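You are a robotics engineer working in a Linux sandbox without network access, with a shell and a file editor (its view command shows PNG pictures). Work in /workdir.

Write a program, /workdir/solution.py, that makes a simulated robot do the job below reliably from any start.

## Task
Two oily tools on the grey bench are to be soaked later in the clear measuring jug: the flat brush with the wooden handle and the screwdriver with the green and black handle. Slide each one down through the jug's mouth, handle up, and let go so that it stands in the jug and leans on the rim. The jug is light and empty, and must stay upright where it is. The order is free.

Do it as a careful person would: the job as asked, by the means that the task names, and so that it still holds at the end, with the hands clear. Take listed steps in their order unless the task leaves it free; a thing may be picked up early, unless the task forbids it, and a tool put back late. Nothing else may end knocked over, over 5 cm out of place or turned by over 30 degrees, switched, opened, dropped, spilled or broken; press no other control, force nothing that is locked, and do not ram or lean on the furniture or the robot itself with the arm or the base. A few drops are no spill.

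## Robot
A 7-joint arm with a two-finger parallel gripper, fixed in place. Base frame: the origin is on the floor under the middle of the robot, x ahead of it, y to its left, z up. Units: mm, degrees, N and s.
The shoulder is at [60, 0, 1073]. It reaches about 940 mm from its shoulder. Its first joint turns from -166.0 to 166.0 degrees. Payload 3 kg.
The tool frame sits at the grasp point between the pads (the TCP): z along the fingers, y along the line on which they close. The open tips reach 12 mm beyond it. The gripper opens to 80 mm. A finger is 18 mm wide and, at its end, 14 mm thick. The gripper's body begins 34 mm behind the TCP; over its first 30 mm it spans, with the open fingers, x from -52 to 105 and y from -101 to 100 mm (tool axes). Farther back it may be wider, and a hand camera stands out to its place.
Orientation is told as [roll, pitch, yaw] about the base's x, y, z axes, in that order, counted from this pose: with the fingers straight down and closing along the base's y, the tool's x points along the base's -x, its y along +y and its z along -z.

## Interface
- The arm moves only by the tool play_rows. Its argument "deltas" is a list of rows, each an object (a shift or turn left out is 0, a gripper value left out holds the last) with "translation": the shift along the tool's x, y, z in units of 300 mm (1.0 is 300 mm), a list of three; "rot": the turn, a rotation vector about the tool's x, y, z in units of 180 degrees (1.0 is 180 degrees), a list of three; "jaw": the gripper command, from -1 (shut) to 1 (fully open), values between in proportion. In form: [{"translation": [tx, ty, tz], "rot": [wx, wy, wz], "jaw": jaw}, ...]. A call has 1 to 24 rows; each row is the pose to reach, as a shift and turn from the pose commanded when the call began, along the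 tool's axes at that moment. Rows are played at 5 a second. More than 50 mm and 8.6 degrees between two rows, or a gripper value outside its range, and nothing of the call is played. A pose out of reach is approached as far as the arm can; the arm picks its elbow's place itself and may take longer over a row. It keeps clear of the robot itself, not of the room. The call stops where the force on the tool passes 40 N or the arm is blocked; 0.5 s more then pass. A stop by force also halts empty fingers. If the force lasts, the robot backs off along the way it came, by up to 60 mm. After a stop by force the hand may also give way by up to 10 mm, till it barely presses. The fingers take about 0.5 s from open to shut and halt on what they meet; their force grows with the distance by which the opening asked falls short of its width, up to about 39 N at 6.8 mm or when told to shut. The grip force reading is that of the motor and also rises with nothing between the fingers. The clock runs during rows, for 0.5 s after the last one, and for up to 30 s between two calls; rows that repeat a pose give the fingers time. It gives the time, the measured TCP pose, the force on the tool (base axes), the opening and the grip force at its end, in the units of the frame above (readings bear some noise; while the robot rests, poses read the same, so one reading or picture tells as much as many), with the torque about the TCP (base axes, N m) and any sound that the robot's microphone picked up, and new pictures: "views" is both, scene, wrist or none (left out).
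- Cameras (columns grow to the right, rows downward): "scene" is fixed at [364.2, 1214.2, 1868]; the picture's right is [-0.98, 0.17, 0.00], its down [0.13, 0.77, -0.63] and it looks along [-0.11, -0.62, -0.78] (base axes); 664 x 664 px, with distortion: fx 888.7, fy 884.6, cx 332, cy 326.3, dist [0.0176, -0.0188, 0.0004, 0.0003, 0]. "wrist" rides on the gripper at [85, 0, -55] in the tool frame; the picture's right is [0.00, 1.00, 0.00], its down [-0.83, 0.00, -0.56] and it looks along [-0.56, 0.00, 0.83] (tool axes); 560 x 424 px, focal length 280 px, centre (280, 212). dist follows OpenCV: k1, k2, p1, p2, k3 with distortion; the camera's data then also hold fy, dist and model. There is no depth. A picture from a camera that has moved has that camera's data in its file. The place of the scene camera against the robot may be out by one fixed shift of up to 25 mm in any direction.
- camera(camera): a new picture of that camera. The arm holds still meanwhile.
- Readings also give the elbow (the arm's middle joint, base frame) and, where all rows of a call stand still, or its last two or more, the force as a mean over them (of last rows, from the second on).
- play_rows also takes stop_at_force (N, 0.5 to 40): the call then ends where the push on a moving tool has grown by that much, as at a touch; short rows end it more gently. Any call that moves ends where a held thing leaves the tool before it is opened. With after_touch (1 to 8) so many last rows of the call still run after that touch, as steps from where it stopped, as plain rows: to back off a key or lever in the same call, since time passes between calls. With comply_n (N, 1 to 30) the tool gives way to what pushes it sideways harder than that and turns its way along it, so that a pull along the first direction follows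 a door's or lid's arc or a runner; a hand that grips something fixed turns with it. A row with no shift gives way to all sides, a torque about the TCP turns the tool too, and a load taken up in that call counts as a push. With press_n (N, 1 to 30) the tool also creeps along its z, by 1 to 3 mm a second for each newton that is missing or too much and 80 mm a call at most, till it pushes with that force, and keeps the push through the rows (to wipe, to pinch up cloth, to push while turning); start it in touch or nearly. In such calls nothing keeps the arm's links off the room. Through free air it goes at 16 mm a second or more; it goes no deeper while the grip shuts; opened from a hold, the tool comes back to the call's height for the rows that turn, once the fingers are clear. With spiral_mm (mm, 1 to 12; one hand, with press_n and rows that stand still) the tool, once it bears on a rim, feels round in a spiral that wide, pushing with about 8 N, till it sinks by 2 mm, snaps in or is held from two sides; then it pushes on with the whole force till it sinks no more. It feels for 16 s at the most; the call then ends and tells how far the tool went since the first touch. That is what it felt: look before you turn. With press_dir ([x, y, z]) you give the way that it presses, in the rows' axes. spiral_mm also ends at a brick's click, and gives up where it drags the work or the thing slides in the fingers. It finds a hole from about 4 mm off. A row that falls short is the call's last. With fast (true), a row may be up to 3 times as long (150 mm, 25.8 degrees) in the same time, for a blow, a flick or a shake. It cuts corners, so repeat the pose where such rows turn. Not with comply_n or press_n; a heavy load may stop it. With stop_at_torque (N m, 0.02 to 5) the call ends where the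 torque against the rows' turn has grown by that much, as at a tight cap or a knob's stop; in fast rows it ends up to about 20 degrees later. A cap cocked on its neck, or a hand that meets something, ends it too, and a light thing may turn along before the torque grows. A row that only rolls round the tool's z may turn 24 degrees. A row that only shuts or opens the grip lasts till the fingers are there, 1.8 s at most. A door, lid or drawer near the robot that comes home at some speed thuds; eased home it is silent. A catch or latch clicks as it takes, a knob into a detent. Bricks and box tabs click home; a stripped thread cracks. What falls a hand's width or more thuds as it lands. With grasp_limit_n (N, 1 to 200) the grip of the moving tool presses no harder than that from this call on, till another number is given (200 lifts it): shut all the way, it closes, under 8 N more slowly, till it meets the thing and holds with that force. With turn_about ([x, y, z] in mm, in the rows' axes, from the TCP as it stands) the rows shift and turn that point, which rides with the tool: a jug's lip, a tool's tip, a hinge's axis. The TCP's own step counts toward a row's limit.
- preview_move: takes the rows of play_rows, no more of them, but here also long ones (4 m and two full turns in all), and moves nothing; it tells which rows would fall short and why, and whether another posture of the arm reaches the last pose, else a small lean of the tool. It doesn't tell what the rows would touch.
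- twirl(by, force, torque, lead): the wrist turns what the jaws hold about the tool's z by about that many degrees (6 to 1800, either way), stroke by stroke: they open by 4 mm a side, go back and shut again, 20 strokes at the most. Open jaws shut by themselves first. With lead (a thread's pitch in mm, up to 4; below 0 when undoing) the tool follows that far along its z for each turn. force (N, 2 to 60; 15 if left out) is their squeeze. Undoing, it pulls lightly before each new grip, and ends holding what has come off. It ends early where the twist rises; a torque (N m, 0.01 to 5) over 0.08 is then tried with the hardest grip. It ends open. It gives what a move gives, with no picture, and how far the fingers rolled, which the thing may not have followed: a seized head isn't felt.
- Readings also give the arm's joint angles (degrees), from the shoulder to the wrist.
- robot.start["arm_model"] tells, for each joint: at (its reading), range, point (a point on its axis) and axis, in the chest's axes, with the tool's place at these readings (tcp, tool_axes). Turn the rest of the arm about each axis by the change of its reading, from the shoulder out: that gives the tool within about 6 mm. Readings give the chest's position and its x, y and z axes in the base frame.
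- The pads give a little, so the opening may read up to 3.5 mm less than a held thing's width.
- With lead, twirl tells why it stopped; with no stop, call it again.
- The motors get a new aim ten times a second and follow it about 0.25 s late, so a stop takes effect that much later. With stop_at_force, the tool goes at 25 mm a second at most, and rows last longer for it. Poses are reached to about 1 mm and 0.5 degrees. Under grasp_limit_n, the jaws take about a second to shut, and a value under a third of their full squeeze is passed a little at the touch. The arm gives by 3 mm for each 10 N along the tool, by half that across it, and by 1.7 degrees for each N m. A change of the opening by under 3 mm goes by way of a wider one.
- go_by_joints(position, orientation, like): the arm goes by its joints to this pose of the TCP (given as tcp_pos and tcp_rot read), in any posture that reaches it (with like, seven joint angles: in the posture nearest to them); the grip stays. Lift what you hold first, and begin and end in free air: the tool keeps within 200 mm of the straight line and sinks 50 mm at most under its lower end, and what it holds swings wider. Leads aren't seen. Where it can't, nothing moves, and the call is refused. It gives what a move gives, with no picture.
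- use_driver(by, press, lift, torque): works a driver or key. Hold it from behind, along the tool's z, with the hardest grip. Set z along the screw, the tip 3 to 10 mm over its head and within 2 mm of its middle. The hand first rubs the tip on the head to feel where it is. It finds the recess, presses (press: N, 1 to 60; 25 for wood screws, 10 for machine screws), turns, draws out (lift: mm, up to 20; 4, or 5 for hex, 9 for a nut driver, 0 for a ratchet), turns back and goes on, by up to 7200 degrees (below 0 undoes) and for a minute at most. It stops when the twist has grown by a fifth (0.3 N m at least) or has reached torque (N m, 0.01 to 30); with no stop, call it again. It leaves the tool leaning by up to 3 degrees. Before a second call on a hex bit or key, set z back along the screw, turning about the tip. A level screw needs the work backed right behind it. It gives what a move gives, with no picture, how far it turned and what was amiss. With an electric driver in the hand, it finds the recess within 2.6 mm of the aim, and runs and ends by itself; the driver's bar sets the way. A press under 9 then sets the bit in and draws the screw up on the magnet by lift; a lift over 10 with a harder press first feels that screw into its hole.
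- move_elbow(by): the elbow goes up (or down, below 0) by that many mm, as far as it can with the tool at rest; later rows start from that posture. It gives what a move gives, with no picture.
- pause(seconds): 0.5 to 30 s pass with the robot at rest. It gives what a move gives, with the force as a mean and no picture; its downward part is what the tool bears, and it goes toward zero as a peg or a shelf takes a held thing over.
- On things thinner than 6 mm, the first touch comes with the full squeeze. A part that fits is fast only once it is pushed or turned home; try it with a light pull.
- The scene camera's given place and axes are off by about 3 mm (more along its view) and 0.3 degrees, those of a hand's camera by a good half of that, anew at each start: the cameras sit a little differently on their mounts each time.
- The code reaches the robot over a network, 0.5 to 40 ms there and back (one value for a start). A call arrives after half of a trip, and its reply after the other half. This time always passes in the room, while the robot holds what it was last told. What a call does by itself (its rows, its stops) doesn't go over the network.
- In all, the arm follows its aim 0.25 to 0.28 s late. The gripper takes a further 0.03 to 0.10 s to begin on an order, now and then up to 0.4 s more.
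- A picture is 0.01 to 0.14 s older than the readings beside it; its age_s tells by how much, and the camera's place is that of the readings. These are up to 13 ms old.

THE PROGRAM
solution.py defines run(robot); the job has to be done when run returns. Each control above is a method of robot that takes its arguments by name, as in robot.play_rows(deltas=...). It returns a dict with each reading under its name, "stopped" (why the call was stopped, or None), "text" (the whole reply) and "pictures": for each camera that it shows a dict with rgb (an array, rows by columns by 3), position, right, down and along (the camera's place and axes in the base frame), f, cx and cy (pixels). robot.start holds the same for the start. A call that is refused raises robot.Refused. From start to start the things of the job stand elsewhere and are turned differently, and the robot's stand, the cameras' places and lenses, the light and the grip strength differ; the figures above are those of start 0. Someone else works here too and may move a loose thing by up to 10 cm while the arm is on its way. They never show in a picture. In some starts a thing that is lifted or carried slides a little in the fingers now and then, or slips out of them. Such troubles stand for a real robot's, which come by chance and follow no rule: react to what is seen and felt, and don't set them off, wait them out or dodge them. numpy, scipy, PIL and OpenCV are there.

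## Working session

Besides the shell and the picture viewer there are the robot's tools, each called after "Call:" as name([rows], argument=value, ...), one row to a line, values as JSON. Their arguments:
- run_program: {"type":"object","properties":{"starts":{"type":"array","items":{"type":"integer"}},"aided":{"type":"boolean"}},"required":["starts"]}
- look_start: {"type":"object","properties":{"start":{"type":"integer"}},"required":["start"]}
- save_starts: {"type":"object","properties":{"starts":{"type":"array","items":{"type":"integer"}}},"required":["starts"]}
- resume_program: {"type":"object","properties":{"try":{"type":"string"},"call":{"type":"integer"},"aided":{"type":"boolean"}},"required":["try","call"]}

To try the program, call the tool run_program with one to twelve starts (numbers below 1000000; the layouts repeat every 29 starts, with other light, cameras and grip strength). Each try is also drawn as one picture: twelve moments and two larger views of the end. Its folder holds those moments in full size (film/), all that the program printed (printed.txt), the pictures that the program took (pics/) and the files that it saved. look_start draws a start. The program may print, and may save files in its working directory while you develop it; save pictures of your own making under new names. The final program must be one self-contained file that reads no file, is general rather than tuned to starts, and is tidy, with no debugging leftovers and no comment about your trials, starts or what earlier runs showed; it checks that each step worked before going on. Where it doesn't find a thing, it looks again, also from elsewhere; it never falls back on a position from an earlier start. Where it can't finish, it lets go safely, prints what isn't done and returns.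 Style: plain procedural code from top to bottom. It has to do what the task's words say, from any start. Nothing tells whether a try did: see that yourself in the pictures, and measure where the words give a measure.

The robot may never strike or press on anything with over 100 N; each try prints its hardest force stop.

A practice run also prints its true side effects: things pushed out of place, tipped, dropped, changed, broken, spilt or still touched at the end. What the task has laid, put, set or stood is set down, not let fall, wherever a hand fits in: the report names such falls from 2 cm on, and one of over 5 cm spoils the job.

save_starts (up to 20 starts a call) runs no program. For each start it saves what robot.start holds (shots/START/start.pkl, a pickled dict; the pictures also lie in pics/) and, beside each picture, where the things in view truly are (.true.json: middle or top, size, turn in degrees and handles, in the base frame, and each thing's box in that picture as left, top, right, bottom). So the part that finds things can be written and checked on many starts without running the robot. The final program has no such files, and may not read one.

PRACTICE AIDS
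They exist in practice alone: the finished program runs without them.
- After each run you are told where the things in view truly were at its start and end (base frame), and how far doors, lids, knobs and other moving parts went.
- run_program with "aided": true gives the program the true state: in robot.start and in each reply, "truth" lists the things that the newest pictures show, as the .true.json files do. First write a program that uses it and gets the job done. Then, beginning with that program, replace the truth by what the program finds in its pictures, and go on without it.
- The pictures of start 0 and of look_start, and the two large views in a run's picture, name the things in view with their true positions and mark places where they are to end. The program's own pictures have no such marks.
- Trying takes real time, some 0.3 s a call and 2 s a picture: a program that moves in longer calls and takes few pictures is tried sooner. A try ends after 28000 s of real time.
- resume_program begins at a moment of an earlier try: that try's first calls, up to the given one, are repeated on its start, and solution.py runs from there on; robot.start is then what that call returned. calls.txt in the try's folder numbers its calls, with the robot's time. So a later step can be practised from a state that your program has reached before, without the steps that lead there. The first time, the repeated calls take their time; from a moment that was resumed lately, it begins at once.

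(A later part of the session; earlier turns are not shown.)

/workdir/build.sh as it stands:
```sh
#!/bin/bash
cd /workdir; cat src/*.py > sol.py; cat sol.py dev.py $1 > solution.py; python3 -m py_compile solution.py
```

```bash
cd /workdir && sed -n 1000,1460p sol.py
```

```text
    middle, distance = balance_point(tool, pose), np.hypot(x, y)
    goals = lying_pose(tool, middle[0] + x, middle[1] + y, heading_of(pose[:3, 0]) + swing)
    room = room_for(tree, goals, tool_points(tool, 20, 4))
    k = np.union1d(0, np.flatnonzero((room > 14) & (footing(job, tool, goals, 0) > 20) & (distance <= reach)))
    shoulder = job["arm"]["points"][0]
    outwards = balance_point(tool, goals[k]) - shoulder
    beside_jug = np.abs(direction(heading_of(outwards) + 90) @ (place_of(job["jug"]) - shoulder))
    promise = (room[k] + np.minimum(beside_jug, 200) - np.abs(length_of(outwards[:, :2]) - 550)) / 10 - 40
    opening = width_at(tool, tool["hold_at"]) + FINGER_PLAY + 8
    for grip, merit in zip(grips[::2], merits[::2]):
        promise = np.maximum(promise, merit + rate_grips(job, tree, goals[k] @ grip, opening, 9)[0])
    promise += np.minimum(footing(job, tool, goals[k], tool["rolls"]), EDGE_MARGIN + 20) / 6
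    promise -= (distance[k] + np.abs(swing[k])) / 40
    order = np.argsort(-promise)[:min(200, np.count_nonzero(promise > promise[0]))]
    return goals[k[order]], promise[order] - promise[0]


def best_hold(job, tree, tool, grips, opening, cost):
    """The best of these grips on a lying tool, with the posture above it."""
    score, above = rate_grips(job, tree, job["lying"][tool["name"]] @ grips, opening, 2)
    best = np.argmax(score - cost)
    return {"score": score[best] - cost[best], "grip": grips[best], "joints": above[best], "opening": opening}


def open_ways(job, tree, tool, hold, goals, lift):
    """The numbers of the goals to which the hand can take a lying tool in a straight line at this height."""
    arm, start = job["arm"], job["lying"][tool["name"]] @ hold["grip"]
    load = np.vstack([moved(np.linalg.inv(hold["grip"]), tool_points(tool, 15, 4)), held_points(job)])
    at_start = room_for(tree, shift(lift * Z) @ start, load)
    k, joints = np.arange(len(goals)), hold["joints"]
    for share, height in [(share, lift) for share in np.linspace(0, 1, 13)] + [(1, 0), (1, HIGH_HOVER)]:
        if len(k):
            hands = shift(height * Z) @ between(start, goals[k] @ hold["grip"], share)
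            joints, reached = inverse(arm, hands, joints, steps=8)
            least = np.clip(at_start, min(9, 36 * share), 15 + lift / 10) - 1 if height == lift else 0
            fine = (reached & (ease_of(arm, joints) > 1 + 9 * share) & (arm_room(tree, arm, joints) > 20 * share)
                    & (hand_room(tree, hands, hold["opening"], 3) > 0)
                    & (room_for(tree, hands, load, 40) >= least))
            k, joints = k[fine], joints[fine]
    return k


def best_move(job, tree, tool, holds, places, lifts):
    """The best of these holds together with the best place and height for it, or None."""
    (goals, gain), plan = places, {"score": -np.inf}
    for lift in lifts:
        for hold in sorted(holds, key=lambda hold: -hold["score"]):
            score = hold["score"] + gain - np.sqrt(lift)
            k = open_ways(job, tree, tool, hold, goals[score > plan["score"]], lift)
            if len(k):
                plan = {**hold, "score": score[k[0]], "goal": goals[k[0]], "lift": lift}
    return plan if "goal" in plan else None


def plan_shift(job, tool, places, lifts):
    """A grip anywhere on a lying tool, and one of the places to shift it to."""
    tree, holds = obstacles(job, but=tool), []
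    for along, side in combinations(np.arange(14, tool["length"] - 12, 14), (0, 180)).T:
        width = width_at(tool, along)
        thick = section_at(tool, along)[2] > 11
        tilt, roll = combinations(range(-45, 46, 15), (-20, -12, 0, 12, 20) if thick else (0,))
        taper = width - 2 * section_at(tool, along + np.array([-10, 10]))[:, 1].min()
        cost = np.abs(roll) / 8 + np.abs(tilt) / 30 + abs(along - tool["balance"]) / 40 + taper / 4 + 3 * (width < 12)
        poses = grip_poses(tool, along + 0 * tilt, side + 0 * tilt, tilt, roll)
        holds.append(best_hold(job, tree, tool, poses, width + FINGER_PLAY, cost))
    return best_move(job, tree, tool, holds, places, lifts)


def cut_short(plan, tool, pose, most):
    """The plan, if there is one, with its goal at most so far from where the tool lies."""
    return plan and {**plan, "goal": between(pose, plan["goal"], min(1, most / gap_between(tool, pose, plan["goal"])))}


def plan_stroke(job, tool, places):
    """For a tool that the fingers cannot get around: where to press on it, and a stretch towards one of the places."""
    tree, holds = obstacles(job, but=tool), []
    skew, tilt = combinations(range(0, 360, 10), (10, 20, 30, 40, 50))
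    for along in np.arange(12, tool["length"] - 10, 14.0):
        cost = tilt / 30 + abs(along - tool["balance"]) / 40
        holds.append(best_hold(job, tree, tool, touch_poses(tool, along + 0 * tilt, skew, tilt), 0, cost))
    return cut_short(best_move(job, tree, tool, holds, places, (0,)), tool, job["lying"][tool["name"]], LONGEST_STROKE)


def plan_rake(job, tool, places):
    """For a tool out of reach: where to set the held tool's tip beside it, and a stretch towards one of the places."""
    tree, pose, (goals, gain) = obstacles(job, but=tool), job["lying"][tool["name"]], places
    along, across, _ = moved(np.linalg.inv(pose), place_of(goals)).T
    heading, spin = combinations(range(0, 360, 15), range(0, 360, 30))
    plans = []
    for side in (1, -1):
        tip = (tool["balance"], side * (section_at(tool, tool["balance"])[1] + 26), 6 - tool["lying"])
        holds = []
        for lean in (15, 30, 45):
            rakes = shift(tip) @ turn(Z, heading) @ turn(Y, 90 - lean) @ turn(X, spin)
            hands = rakes @ shift(-job["holding"]["length"] * X) @ np.linalg.inv(job["held"])
            holds.append(best_hold(job, tree, tool, hands, job["opening"], lean / 10 + 5 * hands[:, 2, 2]))
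        ahead = -side * across > 1.9 * np.abs(along)
        plans.append(best_move(job, tree, tool, holds, (goals[ahead], gain[ahead]), (0,)))
    return cut_short(max(filter(None, plans), key=lambda plan: plan["score"], default=None), tool, pose, LONGEST_RAKE)




# ---------------------------------------------------------------- the steps of the job

def unvisited_spot(job, visited):
    """A spot well inside the bench that is not near any of those that have been looked at, or None."""
    distance, heading = combinations((420, 600, 780), range(-90, 91, 15))
    spots = distance[:, None] * direction(heading) + BENCH * Z
    if not len(job["bench"]):
        return None if visited else spots[np.argmin(np.abs(heading))]
    spots = spots[inside_bench(job, spots) > 120]
    apart = np.min([length_of((spots - spot)[:, :2]) for spot in visited] + [np.full(len(spots), 999)], axis=0)
    return spots[apart.argmax()] if (apart > 200).any() else None


def look_for(job, name, find, guess):
    """Survey where a thing was last seen, then where the scene camera shows it, then the rest of the bench.

    A find counts once it was made from nearly straight above. Gives the pose and the pictures.
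    """
    spot, visited = job["last seen"].get(name), []
    for _ in range(10):
        if spot is None:
            spot = guess(scene_view(job))
            if spot is None or any(length_of((spot - other)[:2]) < 60 for other in visited):
                spot = unvisited_spot(job, visited)
            if spot is None:
                break
        visited.append(spot)
        views = survey(job, spot)
        pose, spot = find(views, spot)
        if spot is not None:
            job["last seen"][name] = spot
            if length_of((spot - visited[-1])[:2]) < 130:
                return pose, views
    raise Trouble(f"the {name} was not found")


def spot_jug(views, middle=SCENE_MIDDLE, reach=800):
    """The jug's pose and its place, or None for both if it does not show clearly."""
    from_scene = len(views) == 1
    jug, clarity = find_jug(views, middle, reach, 30 * from_scene)
    return (jug, place_of(jug)) if clarity > (0.26 if from_scene else 0.15) else (None, None)


def spot_tool(views, tool, middle=SCENE_MIDDLE, reach=900):
    """A lying tool's pose and its place, or None for both if it does not show clearly."""
    pose, match = find_lying(views, tool, middle, reach)
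    return (pose, balance_point(tool, pose)) if match > (0.45 if len(views) == 1 else 0.52) else (None, None)


def locate_jug(job):
    jug, views = look_for(job, "jug", lambda views, spot: spot_jug(views, spot, 330),
                          lambda view: spot_jug([view])[1])
    if job["holding"]:
        offset = place_of(jug) - place_of(job["jug"])
        job["standing"] = {name: shift(offset) @ pose for name, pose in job["standing"].items()}
        if length_of(offset) < 10:
            jug = shift(offset) @ job["jug"]
    job["jug"] = jug
    unmap_known_things(job)
    return views


def jug_has_stayed(job):
    """Whether the scene camera shows the jug where it showed it before; None if the jug is hidden from it."""
    view = scene_view(job)
    before, now = job["jug in scene"], spot_jug([view], place_of(job["jug"]), 150)[1]
    if now is None:
        return None
    job["jug in scene"] = now
    return before is not None and length_of(project(view, now + 100 * Z) - project(view, before + 100 * Z)) < 4


def locate_tool(job, tool):
    """Find where a tool lies, be it flat on the bench or propped up by something."""
    pose, views = look_for(job, tool["name"], lambda views, spot: spot_tool(views, tool, spot, 350),
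                           lambda view: spot_tool([view], tool)[1])
    propped, match = fit_freely(views, tool, pose)
    raised = moved(propped, [0 * X, 100 * X])[:, 2] - moved(pose, [0 * X, 100 * X])[:, 2]
    clearly = raised.max() > 7 and match > fit_lying(views, tool, pose)[1] + 0.02
    job["lying"][tool["name"]] = propped if clearly else pose
    unmap_known_things(job)


def come_over(job, tool, grip, joints, opening):
    """Bring the hand close over a lying tool and look again; gives the hand's pose for the grip.

    The grip counts as failed until the tool is held by it.
    """
    pose = job["lying"][tool["name"]]
    job["failed grips"].append(pose @ grip)
    travel(job, joints)
    set_jaws(job, opening)
    slide_to(job, shift(LOW_HOVER * Z) @ pose @ grip, touch=8)
    seen, match = fit_lying([wrist_view(job)], tool, pose)
    if match < 0.45 or gap_between(tool, seen, pose) > 12:
        raise Trouble(f"the {tool['name']} no longer lies where it lay")
    return seen @ grip


def take_hold(job, tool, grip, joints):
    """Come down on a lying tool and shut the fingers on it."""
    name, along = tool["name"], grip[0, 3]
    width = width_at(tool, along)
    hand = come_over(job, tool, grip, joints, width + FINGER_PLAY)
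    descend(job, hand, touch=4)
    if job["hand"][2, 3] > hand[2, 3] + 3:
        raise Trouble(f"the fingers did not get down around the {name}")
    set_jaws(job, 0)
    if not 2 * section_at(tool, along + np.array([-8, 8]))[:, 2].min() - 4 < job["opening"] < width + 5:
        set_jaws(job, width + FINGER_PLAY)
        raise Trouble(f"the fingers did not get hold of the {name}")
    del job["lying"][name], job["failed grips"][-1]
    job["holding"], job["held"], job["gripped at"] = tool, np.linalg.inv(grip), (job["hand"], job["joints"])


def open_fingers(job):
    job["holding"] = None
    set_jaws(job, job["opening"] + FINGER_PLAY - 2)


def shift_tool(job, tool, plan):
    """Take a lying tool to a better place, skimming the bench unless something is in the way."""
    take_hold(job, tool, plan["grip"], plan["joints"])
    lift = plan["lift"]
    rise(job, lift, 10)
    if not slide(job, shift(lift * Z) @ plan["goal"] @ plan["grip"], 8, touch=10) and lift > SKIM:
        raise Trouble(f"the {tool['name']} did not get over its new place")
    slide(job, shift(-lift * Z) @ job["hand"], 1.5, touch=8 if lift > SKIM else 3)
    if job["hand"][2, 3] > job["gripped at"][0][2, 3] + 10:
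        raise Trouble(f"the {tool['name']} did not get down on the bench")
    job["last seen"][tool["name"]] = balance_point(tool, job["hand"] @ job["held"])
    open_fingers(job)
    rise(job, HIGH_HOVER)


def stroke(job, tool, plan):
    """Press lightly on a lying tool with the finger tips and draw it along."""
    hand = come_over(job, tool, plan["grip"], plan["joints"], 0)
    slide(job, shift(5 * Z) @ hand, 5, touch=4)
    slide(job, shift(-5 * Z) @ hand, 1, touch=2)
    if abs(job["hand"][2, 3] - hand[2, 3]) > 5:
        raise Trouble(f"the finger tips did not meet the {tool['name']}")
    way = place_of(plan["goal"]) - place_of(job["lying"].pop(tool["name"]))
    job["last seen"][tool["name"]] = balance_point(tool, plan["goal"])
    note(job, job["robot"].play_rows(deltas=rows_to(job, shift(way) @ job["hand"], 6), press_n=4,
                                     press_dir=(-job["hand"][2, :3]).tolist()))
    rise(job, HIGH_HOVER)


def rake_in(job, tool, places):
    """Draw a tool that the hand cannot reach nearer with the screwdriver's tip, and lay the screwdriver back."""
    name = tool["name"]
    pick_up(job, SCREWDRIVER)
    check_hold(job)
    plan = plan_rake(job, tool, places)
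    if plan is None:
        raise Trouble(f"the {name} cannot be drawn nearer")
    hand = job["lying"][name] @ plan["grip"]
    travel(job, plan["joints"])
    if check_hold(job) > 10:
        raise Trouble("the screwdriver slid in the fingers")
    descend(job, hand, touch=3)
    if job["hand"][2, 3] > hand[2, 3] + 5:
        raise Trouble(f"the screwdriver's tip did not get down beside the {name}")
    job["last seen"][name] = balance_point(tool, plan["goal"])
    slide(job, shift(place_of(plan["goal"]) - place_of(job["lying"][name])) @ job["hand"], 6, touch=6)
    job["lying"][name] = plan["goal"]
    rise(job, HIGH_HOVER)
    let_go_safely(job)


def make_ready(job, tool, for_later=False):
    """Move a tool away from an awkward place or the bench's edge; gives the grip for it and the posture above.

    For later means while the screwdriver is still on the bench: the tool must also be within reach once the
    screwdriver stands in the jug.
    """
    opening = width_at(tool, tool["hold_at"]) + FINGER_PLAY
    for moves in range(6):
        locate_tool(job, tool)
        pose, tree = job["lying"][tool["name"]], obstacles(job, but=tool, jug_in_use=for_later)
        grips, merits = useful_grips(job, tool)
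        score, above = rate_grips(job, tree, pose @ grips, opening)
        best = np.argmax(score + merits)
        possible = np.isfinite(score[best])
        good = merits[best] > merits.max() - 6 and footing(job, tool, pose, tool["rolls"]) > EDGE_MARGIN
        if possible and (good or moves > 1):
            return grips[best], above[best]
        places = better_places(job, tree, tool, grips, merits, 360, range(-150, 151, 30))
        plan = plan_shift(job, tool, places, (SKIM,) if possible else (SKIM, 110, 220))
        if plan:
            shift_tool(job, tool, plan)
            continue
        if possible:
            return grips[best], above[best]
        places = better_places(job, tree, tool, grips, merits, 315, (0,))
        plan = plan_stroke(job, tool, places)
        if plan:
            stroke(job, tool, plan)
        elif for_later:
            rake_in(job, tool, places)
        else:
            break
    raise Trouble(f"the handle of the {tool['name']} cannot be reached")


def pick_up(job, tool):
    """Lift a tool by its handle's end."""
    take_hold(job, tool, *make_ready(job, tool))
    job["held as seen"], match = find_held(wrist_view(job), tool, job["hand"], job["held"])
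    if match < 0.5 or gap_between(tool, job["held as seen"], job["held"]) > 20:
        open_fingers(job)
        raise Trouble(f"the {tool['name']} is not held by its handle's end")
    rise(job, HIGH_HOVER, 10)


def check_hold(job):
    """See how the tool sits in the fingers now, compared with the last look; gives how far its ends have moved."""
    tool, before = job["holding"], job["held as seen"]
    seen, match = find_held(wrist_view(job), tool, job["hand"], before)
    if match < 0.55:
        raise Trouble(f"the {tool['name']} does not show in the fingers as it should")
    gap = gap_between(tool, seen, before)
    if gap > 5.5:
        job["held"], job["held as seen"] = seen @ np.linalg.inv(before) @ job["held"], seen
    return gap


def bring_over_jug(job, tool):
    """Carry the held tool to where its way into the jug begins; gives the plan for that way."""
    check_hold(job)
    for _ in range(3):
        plan = plan_insertion(job, obstacles(job), tool, job["held"], placements(job, tool), 0.015)
        if plan is None:
            break
        travel(job, plan["joints"])
        if check_hold(job) < 15:
            return plan
    raise Trouble(f"the {tool['name']} cannot go into the jug as it is held")


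def lower_into_jug(job, tool, plan, just_surveyed):
    """Slide the held tool down through the mouth till it touches the floor; backs out and says so if it cannot."""
    near = shift(-LAST_STRETCH * plan["pose"][:3, 0]) @ plan["pose"]
    trail = []
    for share in (1.4, 1.0, 0.5, 0.0):
        pose = shift(share * plan["way"]) @ near
        if not slide(job, pose @ np.linalg.inv(job["held"]), 10, touch=3 if share < 1.4 else None):
            break
        trail.append(tip_of(tool, pose))
        if share >= 1 and jug_has_stayed(job) not in ((True, None) if just_surveyed else (True,)):
            break
        if 0 < share < 1.4 and check_hold(job) > 25:
            break
    else:
        slide(job, plan["pose"] @ shift(8 * X) @ np.linalg.inv(job["held"]), 1.0, touch=2)
        if abs(tip_of(tool, job["hand"] @ job["held"])[2] - tip_of(tool, plan["pose"])[2]) < 10:
            return True
    for tip in reversed(trail):
        check_hold(job)
        slide(job, shift(tip - tip_of(tool, job["hand"] @ job["held"])) @ job["hand"], 10)
    return False


def stand_in_jug(job, tool):
    """Carry the held tool to the jug, slide it in and let go."""
    for attempt in range(4):
        if attempt:
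            locate_jug(job)
        if lower_into_jug(job, tool, bring_over_jug(job, tool), just_surveyed=attempt > 0):
            job["standing"][tool["name"]] = job["hand"] @ job["held"]
            open_fingers(job)
            slide(job, job["hand"] @ shift(-50 * Z), 6)
            rise(job, 70)
            return
    raise Trouble(f"the {tool['name']} did not go into the jug")


def review_jug(job):
    """Look at the jug and note which tools stand in it; gives those that do not."""
    views = locate_jug(job)
    job["standing"] = {}
    for tool in TOOLS:
        pose, match = find_standing(views, tool, job["jug"])
        tip = tip_of(tool, pose) - place_of(job["jug"])
        if match > 0.4 and length_of(tip[:2]) < INSIDE_AT_RIM and tip[2] < 30 and -pose[2, 0] > 0.7:
            job["standing"][tool["name"]] = pose
            job["lying"].pop(tool["name"], None)
    unmap_known_things(job)
    return [tool for tool in TOOLS if tool["name"] not in job["standing"]]


def let_go_safely(job):
    """Lay a tool that is still held back where it came from, and raise the hand."""
    if job["holding"]:
        hand, joints = job["gripped at"]
        if length_of(place_of(hand) - place_of(job["hand"])) > 10:
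            travel(job, follow(job["arm"], joints, hand[None], (shift(HIGH_HOVER * Z) @ hand)[None])[0][0])
            descend(job, hand, touch=8)
        if length_of(place_of(hand) - place_of(job["hand"])) > 40:
            raise Trouble(f"the {job['holding']['name']} could not be laid back")
        open_fingers(job)
    if job["hand"][2, 3] < BENCH + HIGH_HOVER:
        rise(job, HIGH_HOVER)


def begin(robot):
    job = {"robot": robot, "arm": read_arm(robot.start), "clutter": np.zeros((0, 3)), "bench": np.zeros((0, 3)),
           "jug": None, "lying": {}, "standing": {}, "holding": None, "failed grips": []}
    note(job, robot.start)
    wrist, scene = (prepare(robot.start["pictures"][camera]) for camera in ("wrist", "scene"))
    eye = shift(wrist["position"])
    eye[:3, :3] = Rotation.from_matrix(np.column_stack([wrist["right"], wrist["down"], wrist["along"]])).as_matrix()
    job["eye"], job["mount error"] = np.linalg.inv(job["hand"]) @ eye, mount_error(wrist, job["hand"], job["opening"])
    job["last seen"] = {tool["name"]: spot_tool([scene], tool)[1] for tool in TOOLS}
    job["last seen"]["jug"] = job["jug in scene"] = spot_jug([scene])[1]
    return job


def run(robot):
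    job = begin(robot)
    waiting, tries, early_tries = list(TOOLS), {tool["name"]: 0 for tool in TOOLS}, 5
    for _ in range(2 * MOST_TRIES + 12):
        try:
            let_go_safely(job)
            waiting = review_jug(job)
            if not waiting:
                print("Both tools stand in the jug.")
                return
            if early_tries and len(waiting) > 1:
                early_tries -= 1
                locate_tool(job, SCREWDRIVER)
                make_ready(job, BRUSH, for_later=True)
                early_tries = 0
            tool = min(waiting, key=lambda tool: tries[tool["name"]] // 6)
            if tries[tool["name"]] >= MOST_TRIES:
                break
            tries[tool["name"]] += 1
            pick_up(job, tool)
            stand_in_jug(job, tool)
        except (Trouble, robot.Refused) as trouble:
            print(f"Trouble: {trouble}.")
    try:
        let_go_safely(job)
    except (Trouble, robot.Refused) as trouble:
        print(f"Trouble: {trouble}.")
    print("Not seen standing in the jug: the " + " and the ".join(tool["name"] for tool in waiting) + ".")
```

```bash
cd /workdir && ls src && tail -c 300 src/7*.py | cat -A | tail -8; for f in src/*.py; do echo $f; head -3 $f | cat -A | cut -c1-60; tail -2 $f | cat -A | cut -c1-60; done
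```

```text
00_head.py
10_geom.py
20_arm.py
30_vision.py
35_map.py
40_move.py
50_plan.py
60_steps.py
src/00_head.py
"""Stand the screwdriver and the brush in the measuring jug,
$
Lengths are in mm, angles in degrees, poses are 4 x 4 matric
class Trouble(Exception):$
    """A step did not work out."""$
src/10_geom.py
$
$
# ----------------------------------------------------------
$
PALM, JUG_OUTLINE = palm_points(), jug_outline()$
src/20_arm.py
$
$
# ----------------------------------------------------------
        ease = np.minimum(ease, np.where(reached, ease_of(ar
    return joints, ease$
src/30_vision.py
$
$
# ----------------------------------------------------------
    clarity = jug_clarity(views, trials, spout=True)$
    return trials[clarity.argmax()], float(clarity.max())$
src/35_map.py
$
$
# ----------------------------------------------------------
    spots = combinations((-45, 45), (-roll, roll), [0]).T + 
    return inside_bench(job, moved(poses, spots)).min(-1)$
src/40_move.py
$
$
# ----------------------------------------------------------
        unmap_known_things(job)$
    return views$
src/50_plan.py
$
$
# ----------------------------------------------------------
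$
$
src/60_steps.py
$
$
# ----------------------------------------------------------
        print(f"Trouble: {trouble}.")$
    print("Not seen standing in the jug: the " + " and the "tail: cannot open 'src/7*.py' for reading: No such file or directory
```

```bash
cd /workdir && python3 - <<'E'
p='src/50_plan.py'
s=open(p).read().rstrip("\n")+"\n"
open(p,'w').write(s)
E
./build.sh && cp sol.py solution.py && cp sol.py sol_v048.py && python3 -m pyflakes solution.py 2>&1 | head; awk 'length>120' solution.py | wc -l; grep -n -i -E "truth|open\(|imwrite|pickle|start [0-9]" solution.py | head; wc -l solution.py
```

```text
python3.13: No module named pyflakes
0
1447 solution.py
```

Call:
run_program(starts=[505,506,507,508,509,510,511,512,513,514,515,516], aided=false)

```text
start 505: the program ran to its end; ended at 422 s after 242 calls; force stops 0; side effects: none; picture: runs/048_start505/film.png
truly, at the start (base frame, mm): chip brush middle [906.0, 162.0, 738.0], turned 145.0 degrees; measuring jug middle [734.0, 39.0, 802.0], turned 45.0 degrees; cross screwdriver middle [518.0, 30.0, 745.0], turned 45.0 degrees
truly, at the end (base frame, mm): chip brush middle [764.0, 28.0, 841.0], turned -179.0 degrees; measuring jug middle [734.0, 39.0, 802.0], turned 45.0 degrees; cross screwdriver middle [724.0, 32.0, 824.0], turned -89.0 degrees; aluminium blank middle [654.0, -209.0, 771.0], turned -135.0 degrees; aluminium blank middle [689.0, -244.0, 771.0], turned -135.0 degrees; milled heart middle [810.0, -89.0, 743.0], turned -138.0 degrees; parts tray middle [811.0, -87.0, 739.0], turned -134.0 degrees; aluminium blank middle [594.0, -269.0, 771.0], turned -135.0 degrees; milled heart middle [857.0, -42.0, 743.0], turned -131.0 degrees; blank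 rack middle [641.0, -257.0, 741.0], turned -135.0 degrees
truly, parts that move: light switch turns from 0 (shut) to 60 (open) degrees: 60 at the start, 60 to 60 on the way, 60 at the end; main switch turns from 0 (shut) to 90 (open) degrees: 90 at the start, 90 to 90 on the way, 90 at the end; vice switch turns from 0 (shut) to 60 (open) degrees: 0 at the start, 0 to 0 on the way, 0 at the end
Trouble: the brush no longer lies where it lay.
Both tools stand in the jug.

start 506: the program ran to its end; ended at 315 s after 194 calls; force stops 0; side effects: none; picture: runs/048_start506/film.png
truly, at the start (base frame, mm): chip brush middle [791.0, 181.0, 738.0], turned -40.0 degrees; measuring jug middle [584.0, 53.0, 802.0], turned 126.0 degrees; cross screwdriver middle [296.0, -256.0, 745.0], turned 19.0 degrees
truly, at the end (base frame, mm): chip brush middle [593.0, 81.0, 841.0], turned -89.0 degrees; measuring jug middle [584.0, 53.0, 802.0], turned 126.0 degrees; cross screwdriver middle [596.0, 40.0, 824.0], turned -178.0 degrees; aluminium blank middle [587.0, -258.0, 771.0], turned -135.0 degrees; milled heart middle [743.0, -138.0, 743.0], turned -138.0 degrees; parts tray middle [744.0, -136.0, 739.0], turned -134.0 degrees; milled heart middle [790.0, -91.0, 743.0], turned -131.0 degrees; aluminium blank middle [622.0, -293.0, 771.0], turned -135.0 degrees; aluminium blank middle [527.0, -318.0, 771.0], turned -135.0 degrees
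truly, parts that move: light switch turns from 0 (shut) to 60 (open) degrees: 60 at the start, 60 to 60 on the way, 60 at the end; vice switch turns from 0 (shut) to 60 (open) degrees: 0 at the start, 0 to 0 on the way, 0 at the end; program switch turns from 0 (shut) to 60 (open) degrees: 0 at the start, 0 to 0 on the way, 0 at the end; main switch turns from 0 (shut) to 90 (open) degrees: 90 at the start, 90 to 90 on the way, 90 at the end; table button slides from 0 (shut) to 4 (open) mm: -0 at the start, -0 to -0 on the way, -0 at the end; reset button slides from 0 (shut) to 4 (open) mm: -0 at the start, -0 to -0 on the way, -0 at the end; stop button slides from 0 (shut) to 4 (open) mm: -0 at the start, -0 to -0 on the way, -0 at the end; start button slides from 0 (shut) to 4 (open) mm: -0 at the start, -0 to -0 on the way, -0 at the end
Trouble: the brush slipped out of the fingers.
Both tools stand in the jug.

start 507: the program ran to its end; ended at 331 s after 197 calls; force stops 0; side effects: none; picture: runs/048_start507/film.png
truly, at the start (base frame, mm): chip brush middle [786.0, 228.0, 738.0], turned 130.0 degrees; measuring jug middle [506.0, 66.0, 802.0], turned -128.0 degrees; cross screwdriver middle [239.0, -205.0, 745.0], turned 11.0 degrees
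truly, at the end (base frame, mm): chip brush middle [495.0, 113.0, 841.0], turned -59.0 degrees; measuring jug middle [506.0, 66.0, 802.0], turned -128.0 degrees; cross screwdriver middle [517.0, 85.0, 823.0], turned -147.0 degrees; milled heart middle [707.0, -122.0, 743.0], turned -131.0 degrees; milled heart middle [660.0, -169.0, 743.0], turned -138.0 degrees; parts tray middle [660.0, -167.0, 739.0], turned -134.0 degrees
truly, parts that move: light switch turns from 0 (shut) to 60 (open) degrees: 60 at the start, 60 to 60 on the way, 60 at the end; vice switch turns from 0 (shut) to 60 (open) degrees: 0 at the start, 0 to 0 on the way, 0 at the end; program switch turns from 0 (shut) to 60 (open) degrees: 0 at the start, 0 to 0 on the way, 0 at the end; main switch turns from 0 (shut) to 90 (open) degrees: 90 at the start, 90 to 90 on the way, 90 at the end; table button slides from 0 (shut) to 4 (open) mm: -0 at the start, -0 to -0 on the way, -0 at the end; reset button slides from 0 (shut) to 4 (open) mm: -0 at the start, -0 to -0 on the way, -0 at the end; stop button slides from 0 (shut) to 4 (open) mm: -0 at the start, -0 to -0 on the way, -0 at the end; emergency stop slides from 0 (shut) to 8 (open) mm: 0 at the start, 0 to 0 on the way, 0 at the end
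Trouble: the brush no longer lies where it lay.
Both tools stand in the jug.

start 508: the program ran to its end; ended at 281 s after 166 calls; force stops 0; side effects: none; picture: runs/048_start508/film.png
truly, at the start (base frame, mm): chip brush middle [846.0, 358.0, 738.0], turned -25.0 degrees; measuring jug middle [735.0, 111.0, 802.0], turned 118.0 degrees; cross screwdriver middle [520.0, -204.0, 745.0], turned 67.0 degrees
truly, at the end (base frame, mm): chip brush middle [748.0, 139.0, 842.0], turned -106.0 degrees; measuring jug middle [735.0, 111.0, 802.0], turned 118.0 degrees; cross screwdriver middle [745.0, 98.0, 824.0], turned 163.0 degrees; milled heart middle [868.0, -169.0, 743.0], turned -131.0 degrees
truly, parts that move: light switch turns from 0 (shut) to 60 (open) degrees: 60 at the start, 60 to 60 on the way, 60 at the end; main switch turns from 0 (shut) to 90 (open) degrees: 90 at the start, 90 to 90 on the way, 90 at the end; vice switch turns from 0 (shut) to 60 (open) degrees: 0 at the start, 0 to 0 on the way, 0 at the end; program switch turns from 0 (shut) to 60 (open) degrees: 0 at the start, 0 to 0 on the way, 0 at the end; table button slides from 0 (shut) to 4 (open) mm: -0 at the start, -0 to -0 on the way, -0 at the end; reset button slides from 0 (shut) to 4 (open) mm: -0 at the start, -0 to -0 on the way, -0 at the end
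Trouble: the screwdriver no longer lies where it lay.
Both tools stand in the jug.

start 509: the program ran to its end; ended at 284 s after 171 calls; force stops 0; side effects: none; picture: runs/048_start509/film.png
truly, at the start (base frame, mm): chip brush middle [439.0, 675.0, 738.0], turned -19.0 degrees; measuring jug middle [308.0, 458.0, 802.0], turned -74.0 degrees; cross screwdriver middle [345.0, 72.0, 745.0], turned 39.0 degrees
truly, at the end (base frame, mm): chip brush middle [267.0, 482.0, 840.0], turned -15.0 degrees; measuring jug middle [308.0, 458.0, 802.0], turned -74.0 degrees; cross screwdriver middle [304.0, 476.0, 824.0], turned -105.0 degrees; milled heart middle [536.0, 401.0, 743.0], turned -86.0 degrees; milled heart middle [536.0, 335.0, 743.0], turned -93.0 degrees; parts tray middle [535.0, 337.0, 739.0], turned -89.0 degrees
truly, parts that move: light switch turns from 0 (shut) to 60 (open) degrees: 60 at the start, 60 to 60 on the way, 60 at the end; main switch turns from 0 (shut) to 90 (open) degrees: 90 at the start, 90 to 90 on the way, 90 at the end; vice switch turns from 0 (shut) to 60 (open) degrees: 0 at the start, 0 to 0 on the way, 0 at the end; program switch turns from 0 (shut) to 60 (open) degrees: 0 at the start, 0 to 0 on the way, 0 at the end
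Trouble: the brush slipped out of the fingers.
Both tools stand in the jug.

start 510: the program ran to its end; ended at 332 s after 202 calls; force stops 0; side effects: none; picture: runs/048_start510/film.png
truly, at the start (base frame, mm): chip brush middle [879.0, 138.0, 738.0], turned 154.0 degrees; measuring jug middle [765.0, -82.0, 802.0], turned 46.0 degrees; cross screwdriver middle [491.0, -150.0, 745.0], turned 23.0 degrees
truly, at the end (base frame, mm): chip brush middle [788.0, -72.0, 841.0], turned -150.0 degrees; measuring jug middle [765.0, -82.0, 802.0], turned 46.0 degrees; cross screwdriver middle [755.0, -96.0, 824.0], turned 118.0 degrees; milled heart middle [867.0, -261.0, 743.0], turned -138.0 degrees; aluminium blank middle [710.0, -381.0, 771.0], turned -135.0 degrees; parts tray middle [868.0, -260.0, 739.0], turned -134.0 degrees; milled heart middle [914.0, -215.0, 743.0], turned -131.0 degrees; aluminium blank middle [746.0, -417.0, 771.0], turned -135.0 degrees
truly, parts that move: light switch turns from 0 (shut) to 60 (open) degrees: 60 at the start, 60 to 60 on the way, 60 at the end; main switch turns from 0 (shut) to 90 (open) degrees: 90 at the start, 90 to 90 on the way, 90 at the end; vice switch turns from 0 (shut) to 60 (open) degrees: 0 at the start, 0 to 0 on the way, 0 at the end; program switch turns from 0 (shut) to 60 (open) degrees: 0 at the start, 0 to 0 on the way, 0 at the end
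Trouble: the brush no longer lies where it lay.
Both tools stand in the jug.

start 511: the program ran to its end; ended at 248 s after 155 calls; force stops 0; side effects: none; picture: runs/048_start511/film.png
truly, at the start (base frame, mm): chip brush middle [781.0, 267.0, 738.0], turned 174.0 degrees; measuring jug middle [692.0, 43.0, 802.0], turned 123.0 degrees; cross screwdriver middle [590.0, -11.0, 745.0], turned -45.0 degrees
truly, at the end (base frame, mm): chip brush middle [715.0, 69.0, 842.0], turned -105.0 degrees; measuring jug middle [692.0, 43.0, 802.0], turned 123.0 degrees; cross screwdriver middle [704.0, 31.0, 824.0], turned 167.0 degrees; milled heart middle [822.0, -146.0, 743.0], turned -138.0 degrees; milled heart middle [869.0, -99.0, 743.0], turned -131.0 degrees; parts tray middle [823.0, -144.0, 739.0], turned -134.0 degrees; aluminium blank middle [666.0, -266.0, 771.0], turned -135.0 degrees
truly, parts that move: light switch turns from 0 (shut) to 60 (open) degrees: 60 at the start, 60 to 60 on the way, 60 at the end; main switch turns from 0 (shut) to 90 (open) degrees: 90 at the start, 90 to 90 on the way, 90 at the end
Both tools stand in the jug.

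start 512: the program ran to its end; ended at 406 s after 235 calls; force stops 0; side effects: none; picture: runs/048_start512/film.png
truly, at the start (base frame, mm): chip brush middle [928.0, 129.0, 738.0], turned -150.0 degrees; measuring jug middle [662.0, 181.0, 802.0], turned -40.0 degrees; cross screwdriver middle [556.0, -11.0, 745.0], turned -46.0 degrees; aluminium blank middle [575.0, -217.0, 771.0], turned -135.0 degrees; milled heart middle [731.0, -97.0, 743.0], turned -138.0 degrees
truly, at the end (base frame, mm): chip brush middle [690.0, 180.0, 841.0], turned 165.0 degrees; measuring jug middle [662.0, 181.0, 802.0], turned -40.0 degrees; cross screwdriver middle [650.0, 195.0, 824.0], turned -103.0 degrees; milled heart middle [778.0, -51.0, 743.0], turned -131.0 degrees; milled heart middle [731.0, -97.0, 743.0], turned -138.0 degrees; parts tray middle [732.0, -95.0, 739.0], turned -134.0 degrees; aluminium blank middle [575.0, -217.0, 771.0], turned -135.0 degrees; aluminium blank middle [610.0, -253.0, 771.0], turned -135.0 degrees
Trouble: the brush no longer lies where it lay.
Both tools stand in the jug.

start 513: the program ran to its end; ended at 230 s after 138 calls; force stops 0; side effects: none; picture: runs/048_start513/film.png
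truly, at the start (base frame, mm): chip brush middle [882.0, 260.0, 738.0], turned -28.0 degrees; measuring jug middle [600.0, 97.0, 802.0], turned -167.0 degrees; cross screwdriver middle [387.0, -130.0, 745.0], turned 114.0 degrees
truly, at the end (base frame, mm): chip brush middle [636.0, 134.0, 841.0], turned -120.0 degrees; measuring jug middle [599.0, 97.0, 802.0], turned -166.0 degrees; cross screwdriver middle [619.0, 102.0, 824.0], turned 148.0 degrees; milled heart middle [754.0, -126.0, 743.0], turned -131.0 degrees; milled heart middle [707.0, -172.0, 743.0], turned -138.0 degrees; parts tray middle [708.0, -170.0, 739.0], turned -134.0 degrees
truly, parts that move: light switch turns from 0 (shut) to 60 (open) degrees: 60 at the start, 60 to 60 on the way, 60 at the end; main switch turns from 0 (shut) to 90 (open) degrees: 90 at the start, 90 to 90 on the way, 90 at the end; vice switch turns from 0 (shut) to 60 (open) degrees: 0 at the start, 0 to 0 on the way, 0 at the end; program switch turns from 0 (shut) to 60 (open) degrees: 0 at the start, 0 to 0 on the way, 0 at the end
Both tools stand in the jug.

start 514: the program ran to its end; ended at 303 s after 166 calls; force stops 0; side effects: none; picture: runs/048_start514/film.png
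truly, at the start (base frame, mm): chip brush middle [350.0, 268.0, 738.0], turned -53.0 degrees; measuring jug middle [667.0, -38.0, 802.0], turned -165.0 degrees; cross screwdriver middle [892.0, 108.0, 745.0], turned -173.0 degrees
truly, at the end (base frame, mm): chip brush middle [675.0, -72.0, 840.0], turned 75.0 degrees; measuring jug middle [667.0, -38.0, 802.0], turned -165.0 degrees; cross screwdriver middle [687.0, -31.0, 824.0], turned 149.0 degrees
truly, parts that move: light switch turns from 0 (shut) to 60 (open) degrees: 60 at the start, 60 to 60 on the way, 60 at the end; main switch turns from 0 (shut) to 90 (open) degrees: 90 at the start, 90 to 90 on the way, 90 at the end
Trouble: the screwdriver no longer lies where it lay.
Both tools stand in the jug.

start 515: the program ran to its end; ended at 273 s after 164 calls; force stops 0; side effects: none; picture: runs/048_start515/film.png
truly, at the start (base frame, mm): chip brush middle [360.0, 239.0, 738.0], turned 81.0 degrees; measuring jug middle [554.0, 189.0, 802.0], turned 3.0 degrees; cross screwdriver middle [857.0, 120.0, 745.0], turned 41.0 degrees
truly, at the end (base frame, mm): chip brush middle [551.0, 226.0, 841.0], turned -105.0 degrees; measuring jug middle [554.0, 189.0, 802.0], turned 3.0 degrees; cross screwdriver middle [542.0, 186.0, 824.0], turned 166.0 degrees; milled heart middle [595.0, 386.0, 743.0], turned 4.0 degrees; milled heart middle [661.0, 386.0, 743.0], turned -3.0 degrees; parts tray middle [659.0, 385.0, 739.0], turned 1.0 degrees
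Both tools stand in the jug.

start 516: the program ran to its end; ended at 331 s after 197 calls; force stops 0; side effects: none; picture: runs/048_start516/film.png
truly, at the start (base frame, mm): chip brush middle [392.0, 679.0, 738.0], turned 150.0 degrees; measuring jug middle [341.0, 490.0, 802.0], turned -83.0 degrees; cross screwdriver middle [316.0, 263.0, 745.0], turned 177.0 degrees; aluminium blank middle [510.0, 216.0, 771.0], turned -90.0 degrees; aluminium blank middle [510.0, 131.0, 771.0], turned -90.0 degrees; aluminium blank middle [560.0, 216.0, 771.0], turned -90.0 degrees; blank rack middle [535.0, 173.0, 741.0], turned -90.0 degrees; light switch middle [528.0, -55.0, 782.0], turned to 60.0 degrees (shut 0.0, open 60.0); main switch middle [602.0, -58.0, 795.0], turned to 90.0 degrees (shut 0.0, open 90.0); milled heart middle [536.0, 411.0, 743.0], turned -93.0 degrees; parts tray middle [535.0, 413.0, 739.0], turned -89.0 degrees
truly, at the end (base frame, mm): chip brush middle [336.0, 549.0, 840.0], turned -87.0 degrees; measuring jug middle [341.0, 491.0, 802.0], turned -83.0 degrees; cross screwdriver middle [342.0, 505.0, 824.0], turned -177.0 degrees; milled heart middle [536.0, 477.0, 743.0], turned -86.0 degrees; milled heart middle [536.0, 411.0, 743.0], turned -93.0 degrees; parts tray middle [535.0, 413.0, 739.0], turned -89.0 degrees; aluminium blank middle [510.0, 216.0, 771.0], turned -90.0 degrees; aluminium blank middle [560.0, 216.0, 771.0], turned -90.0 degrees
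truly, parts that move: light switch turns from 0 (shut) to 60 (open) degrees: 60 at the start, 60 to 60 on the way, 60 at the end; main switch turns from 0 (shut) to 90 (open) degrees: 90 at the start, 90 to 90 on the way, 90 at the end; vice switch turns from 0 (shut) to 60 (open) degrees: 0 at the start, 0 to 0 on the way, 0 at the end; program switch turns from 0 (shut) to 60 (open) degrees: 0 at the start, 0 to 0 on the way, 0 at the end
Trouble: the screwdriver no longer lies where it lay.
Trouble: the screwdriver is not held by its handle's end.
Both tools stand in the jug.
```

View /workdir/runs/048_start516/film.png

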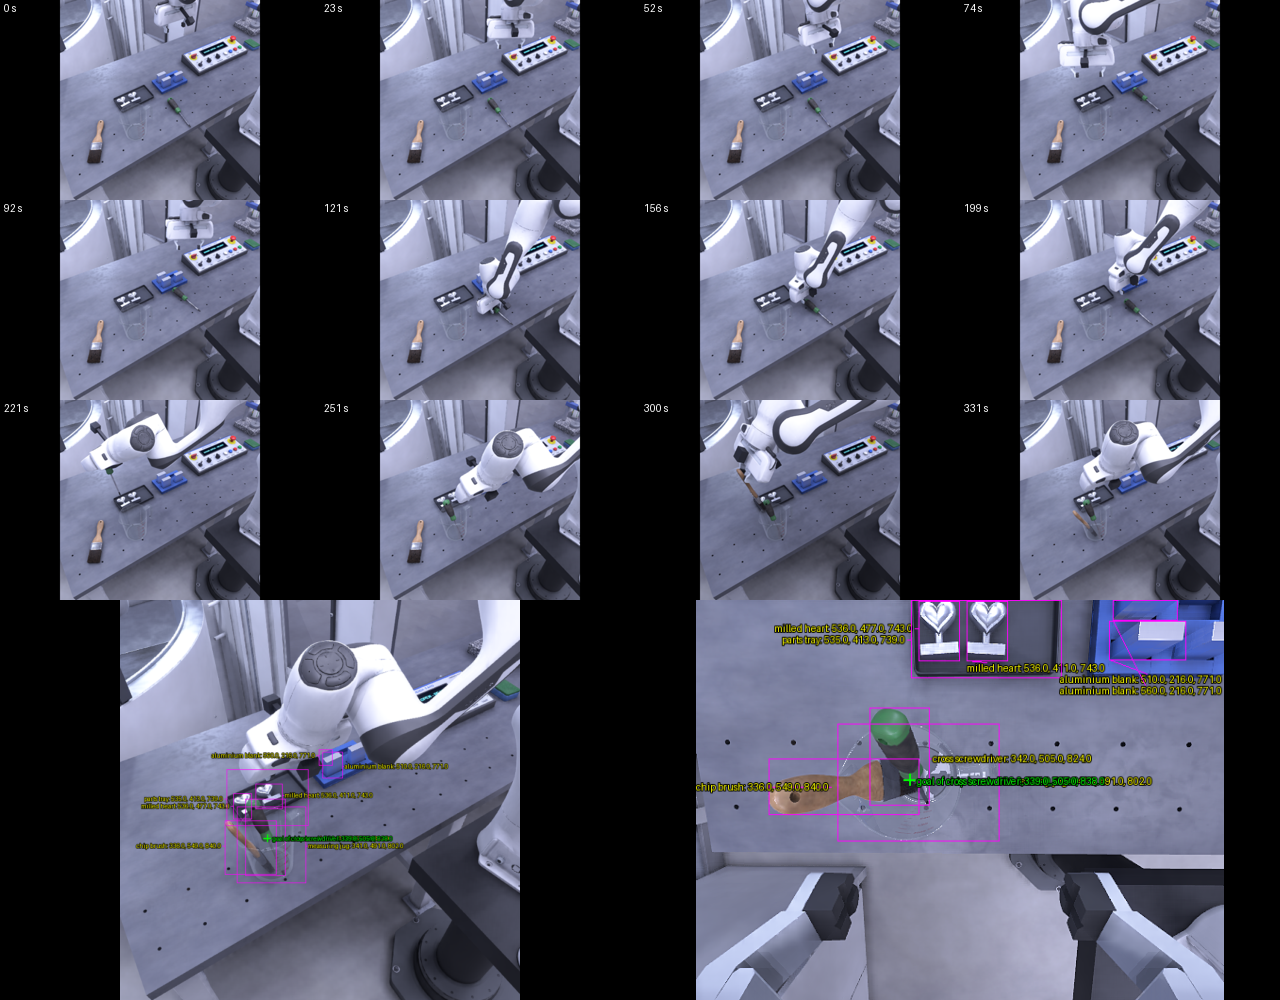

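```bash
cd /workdir && ls runs/048_start516 runs/048_start516/film && ls runs/048_start516/pics | tail -8 && cat runs/048_start516/printed.txt
```

```text
runs/048_start516:
calls.txt
film
film.png
pics
printed.txt
solution.py

runs/048_start516/film:
00_0s.png
01_23s.png
02_52s.png
03_74s.png
04_92s.png
05_121s.png
06_156s.png
07_199s.png
08_221s.png
09_251s.png
10_300s.png
11_331s.png
223_wrist.json
223_wrist.png
225_wrist.json
225_wrist.png
227_wrist.json
227_wrist.png
229_wrist.json
229_wrist.png
Trouble: the screwdriver no longer lies where it lay.
Trouble: the screwdriver is not held by its handle's end.
Both tools stand in the jug.
```

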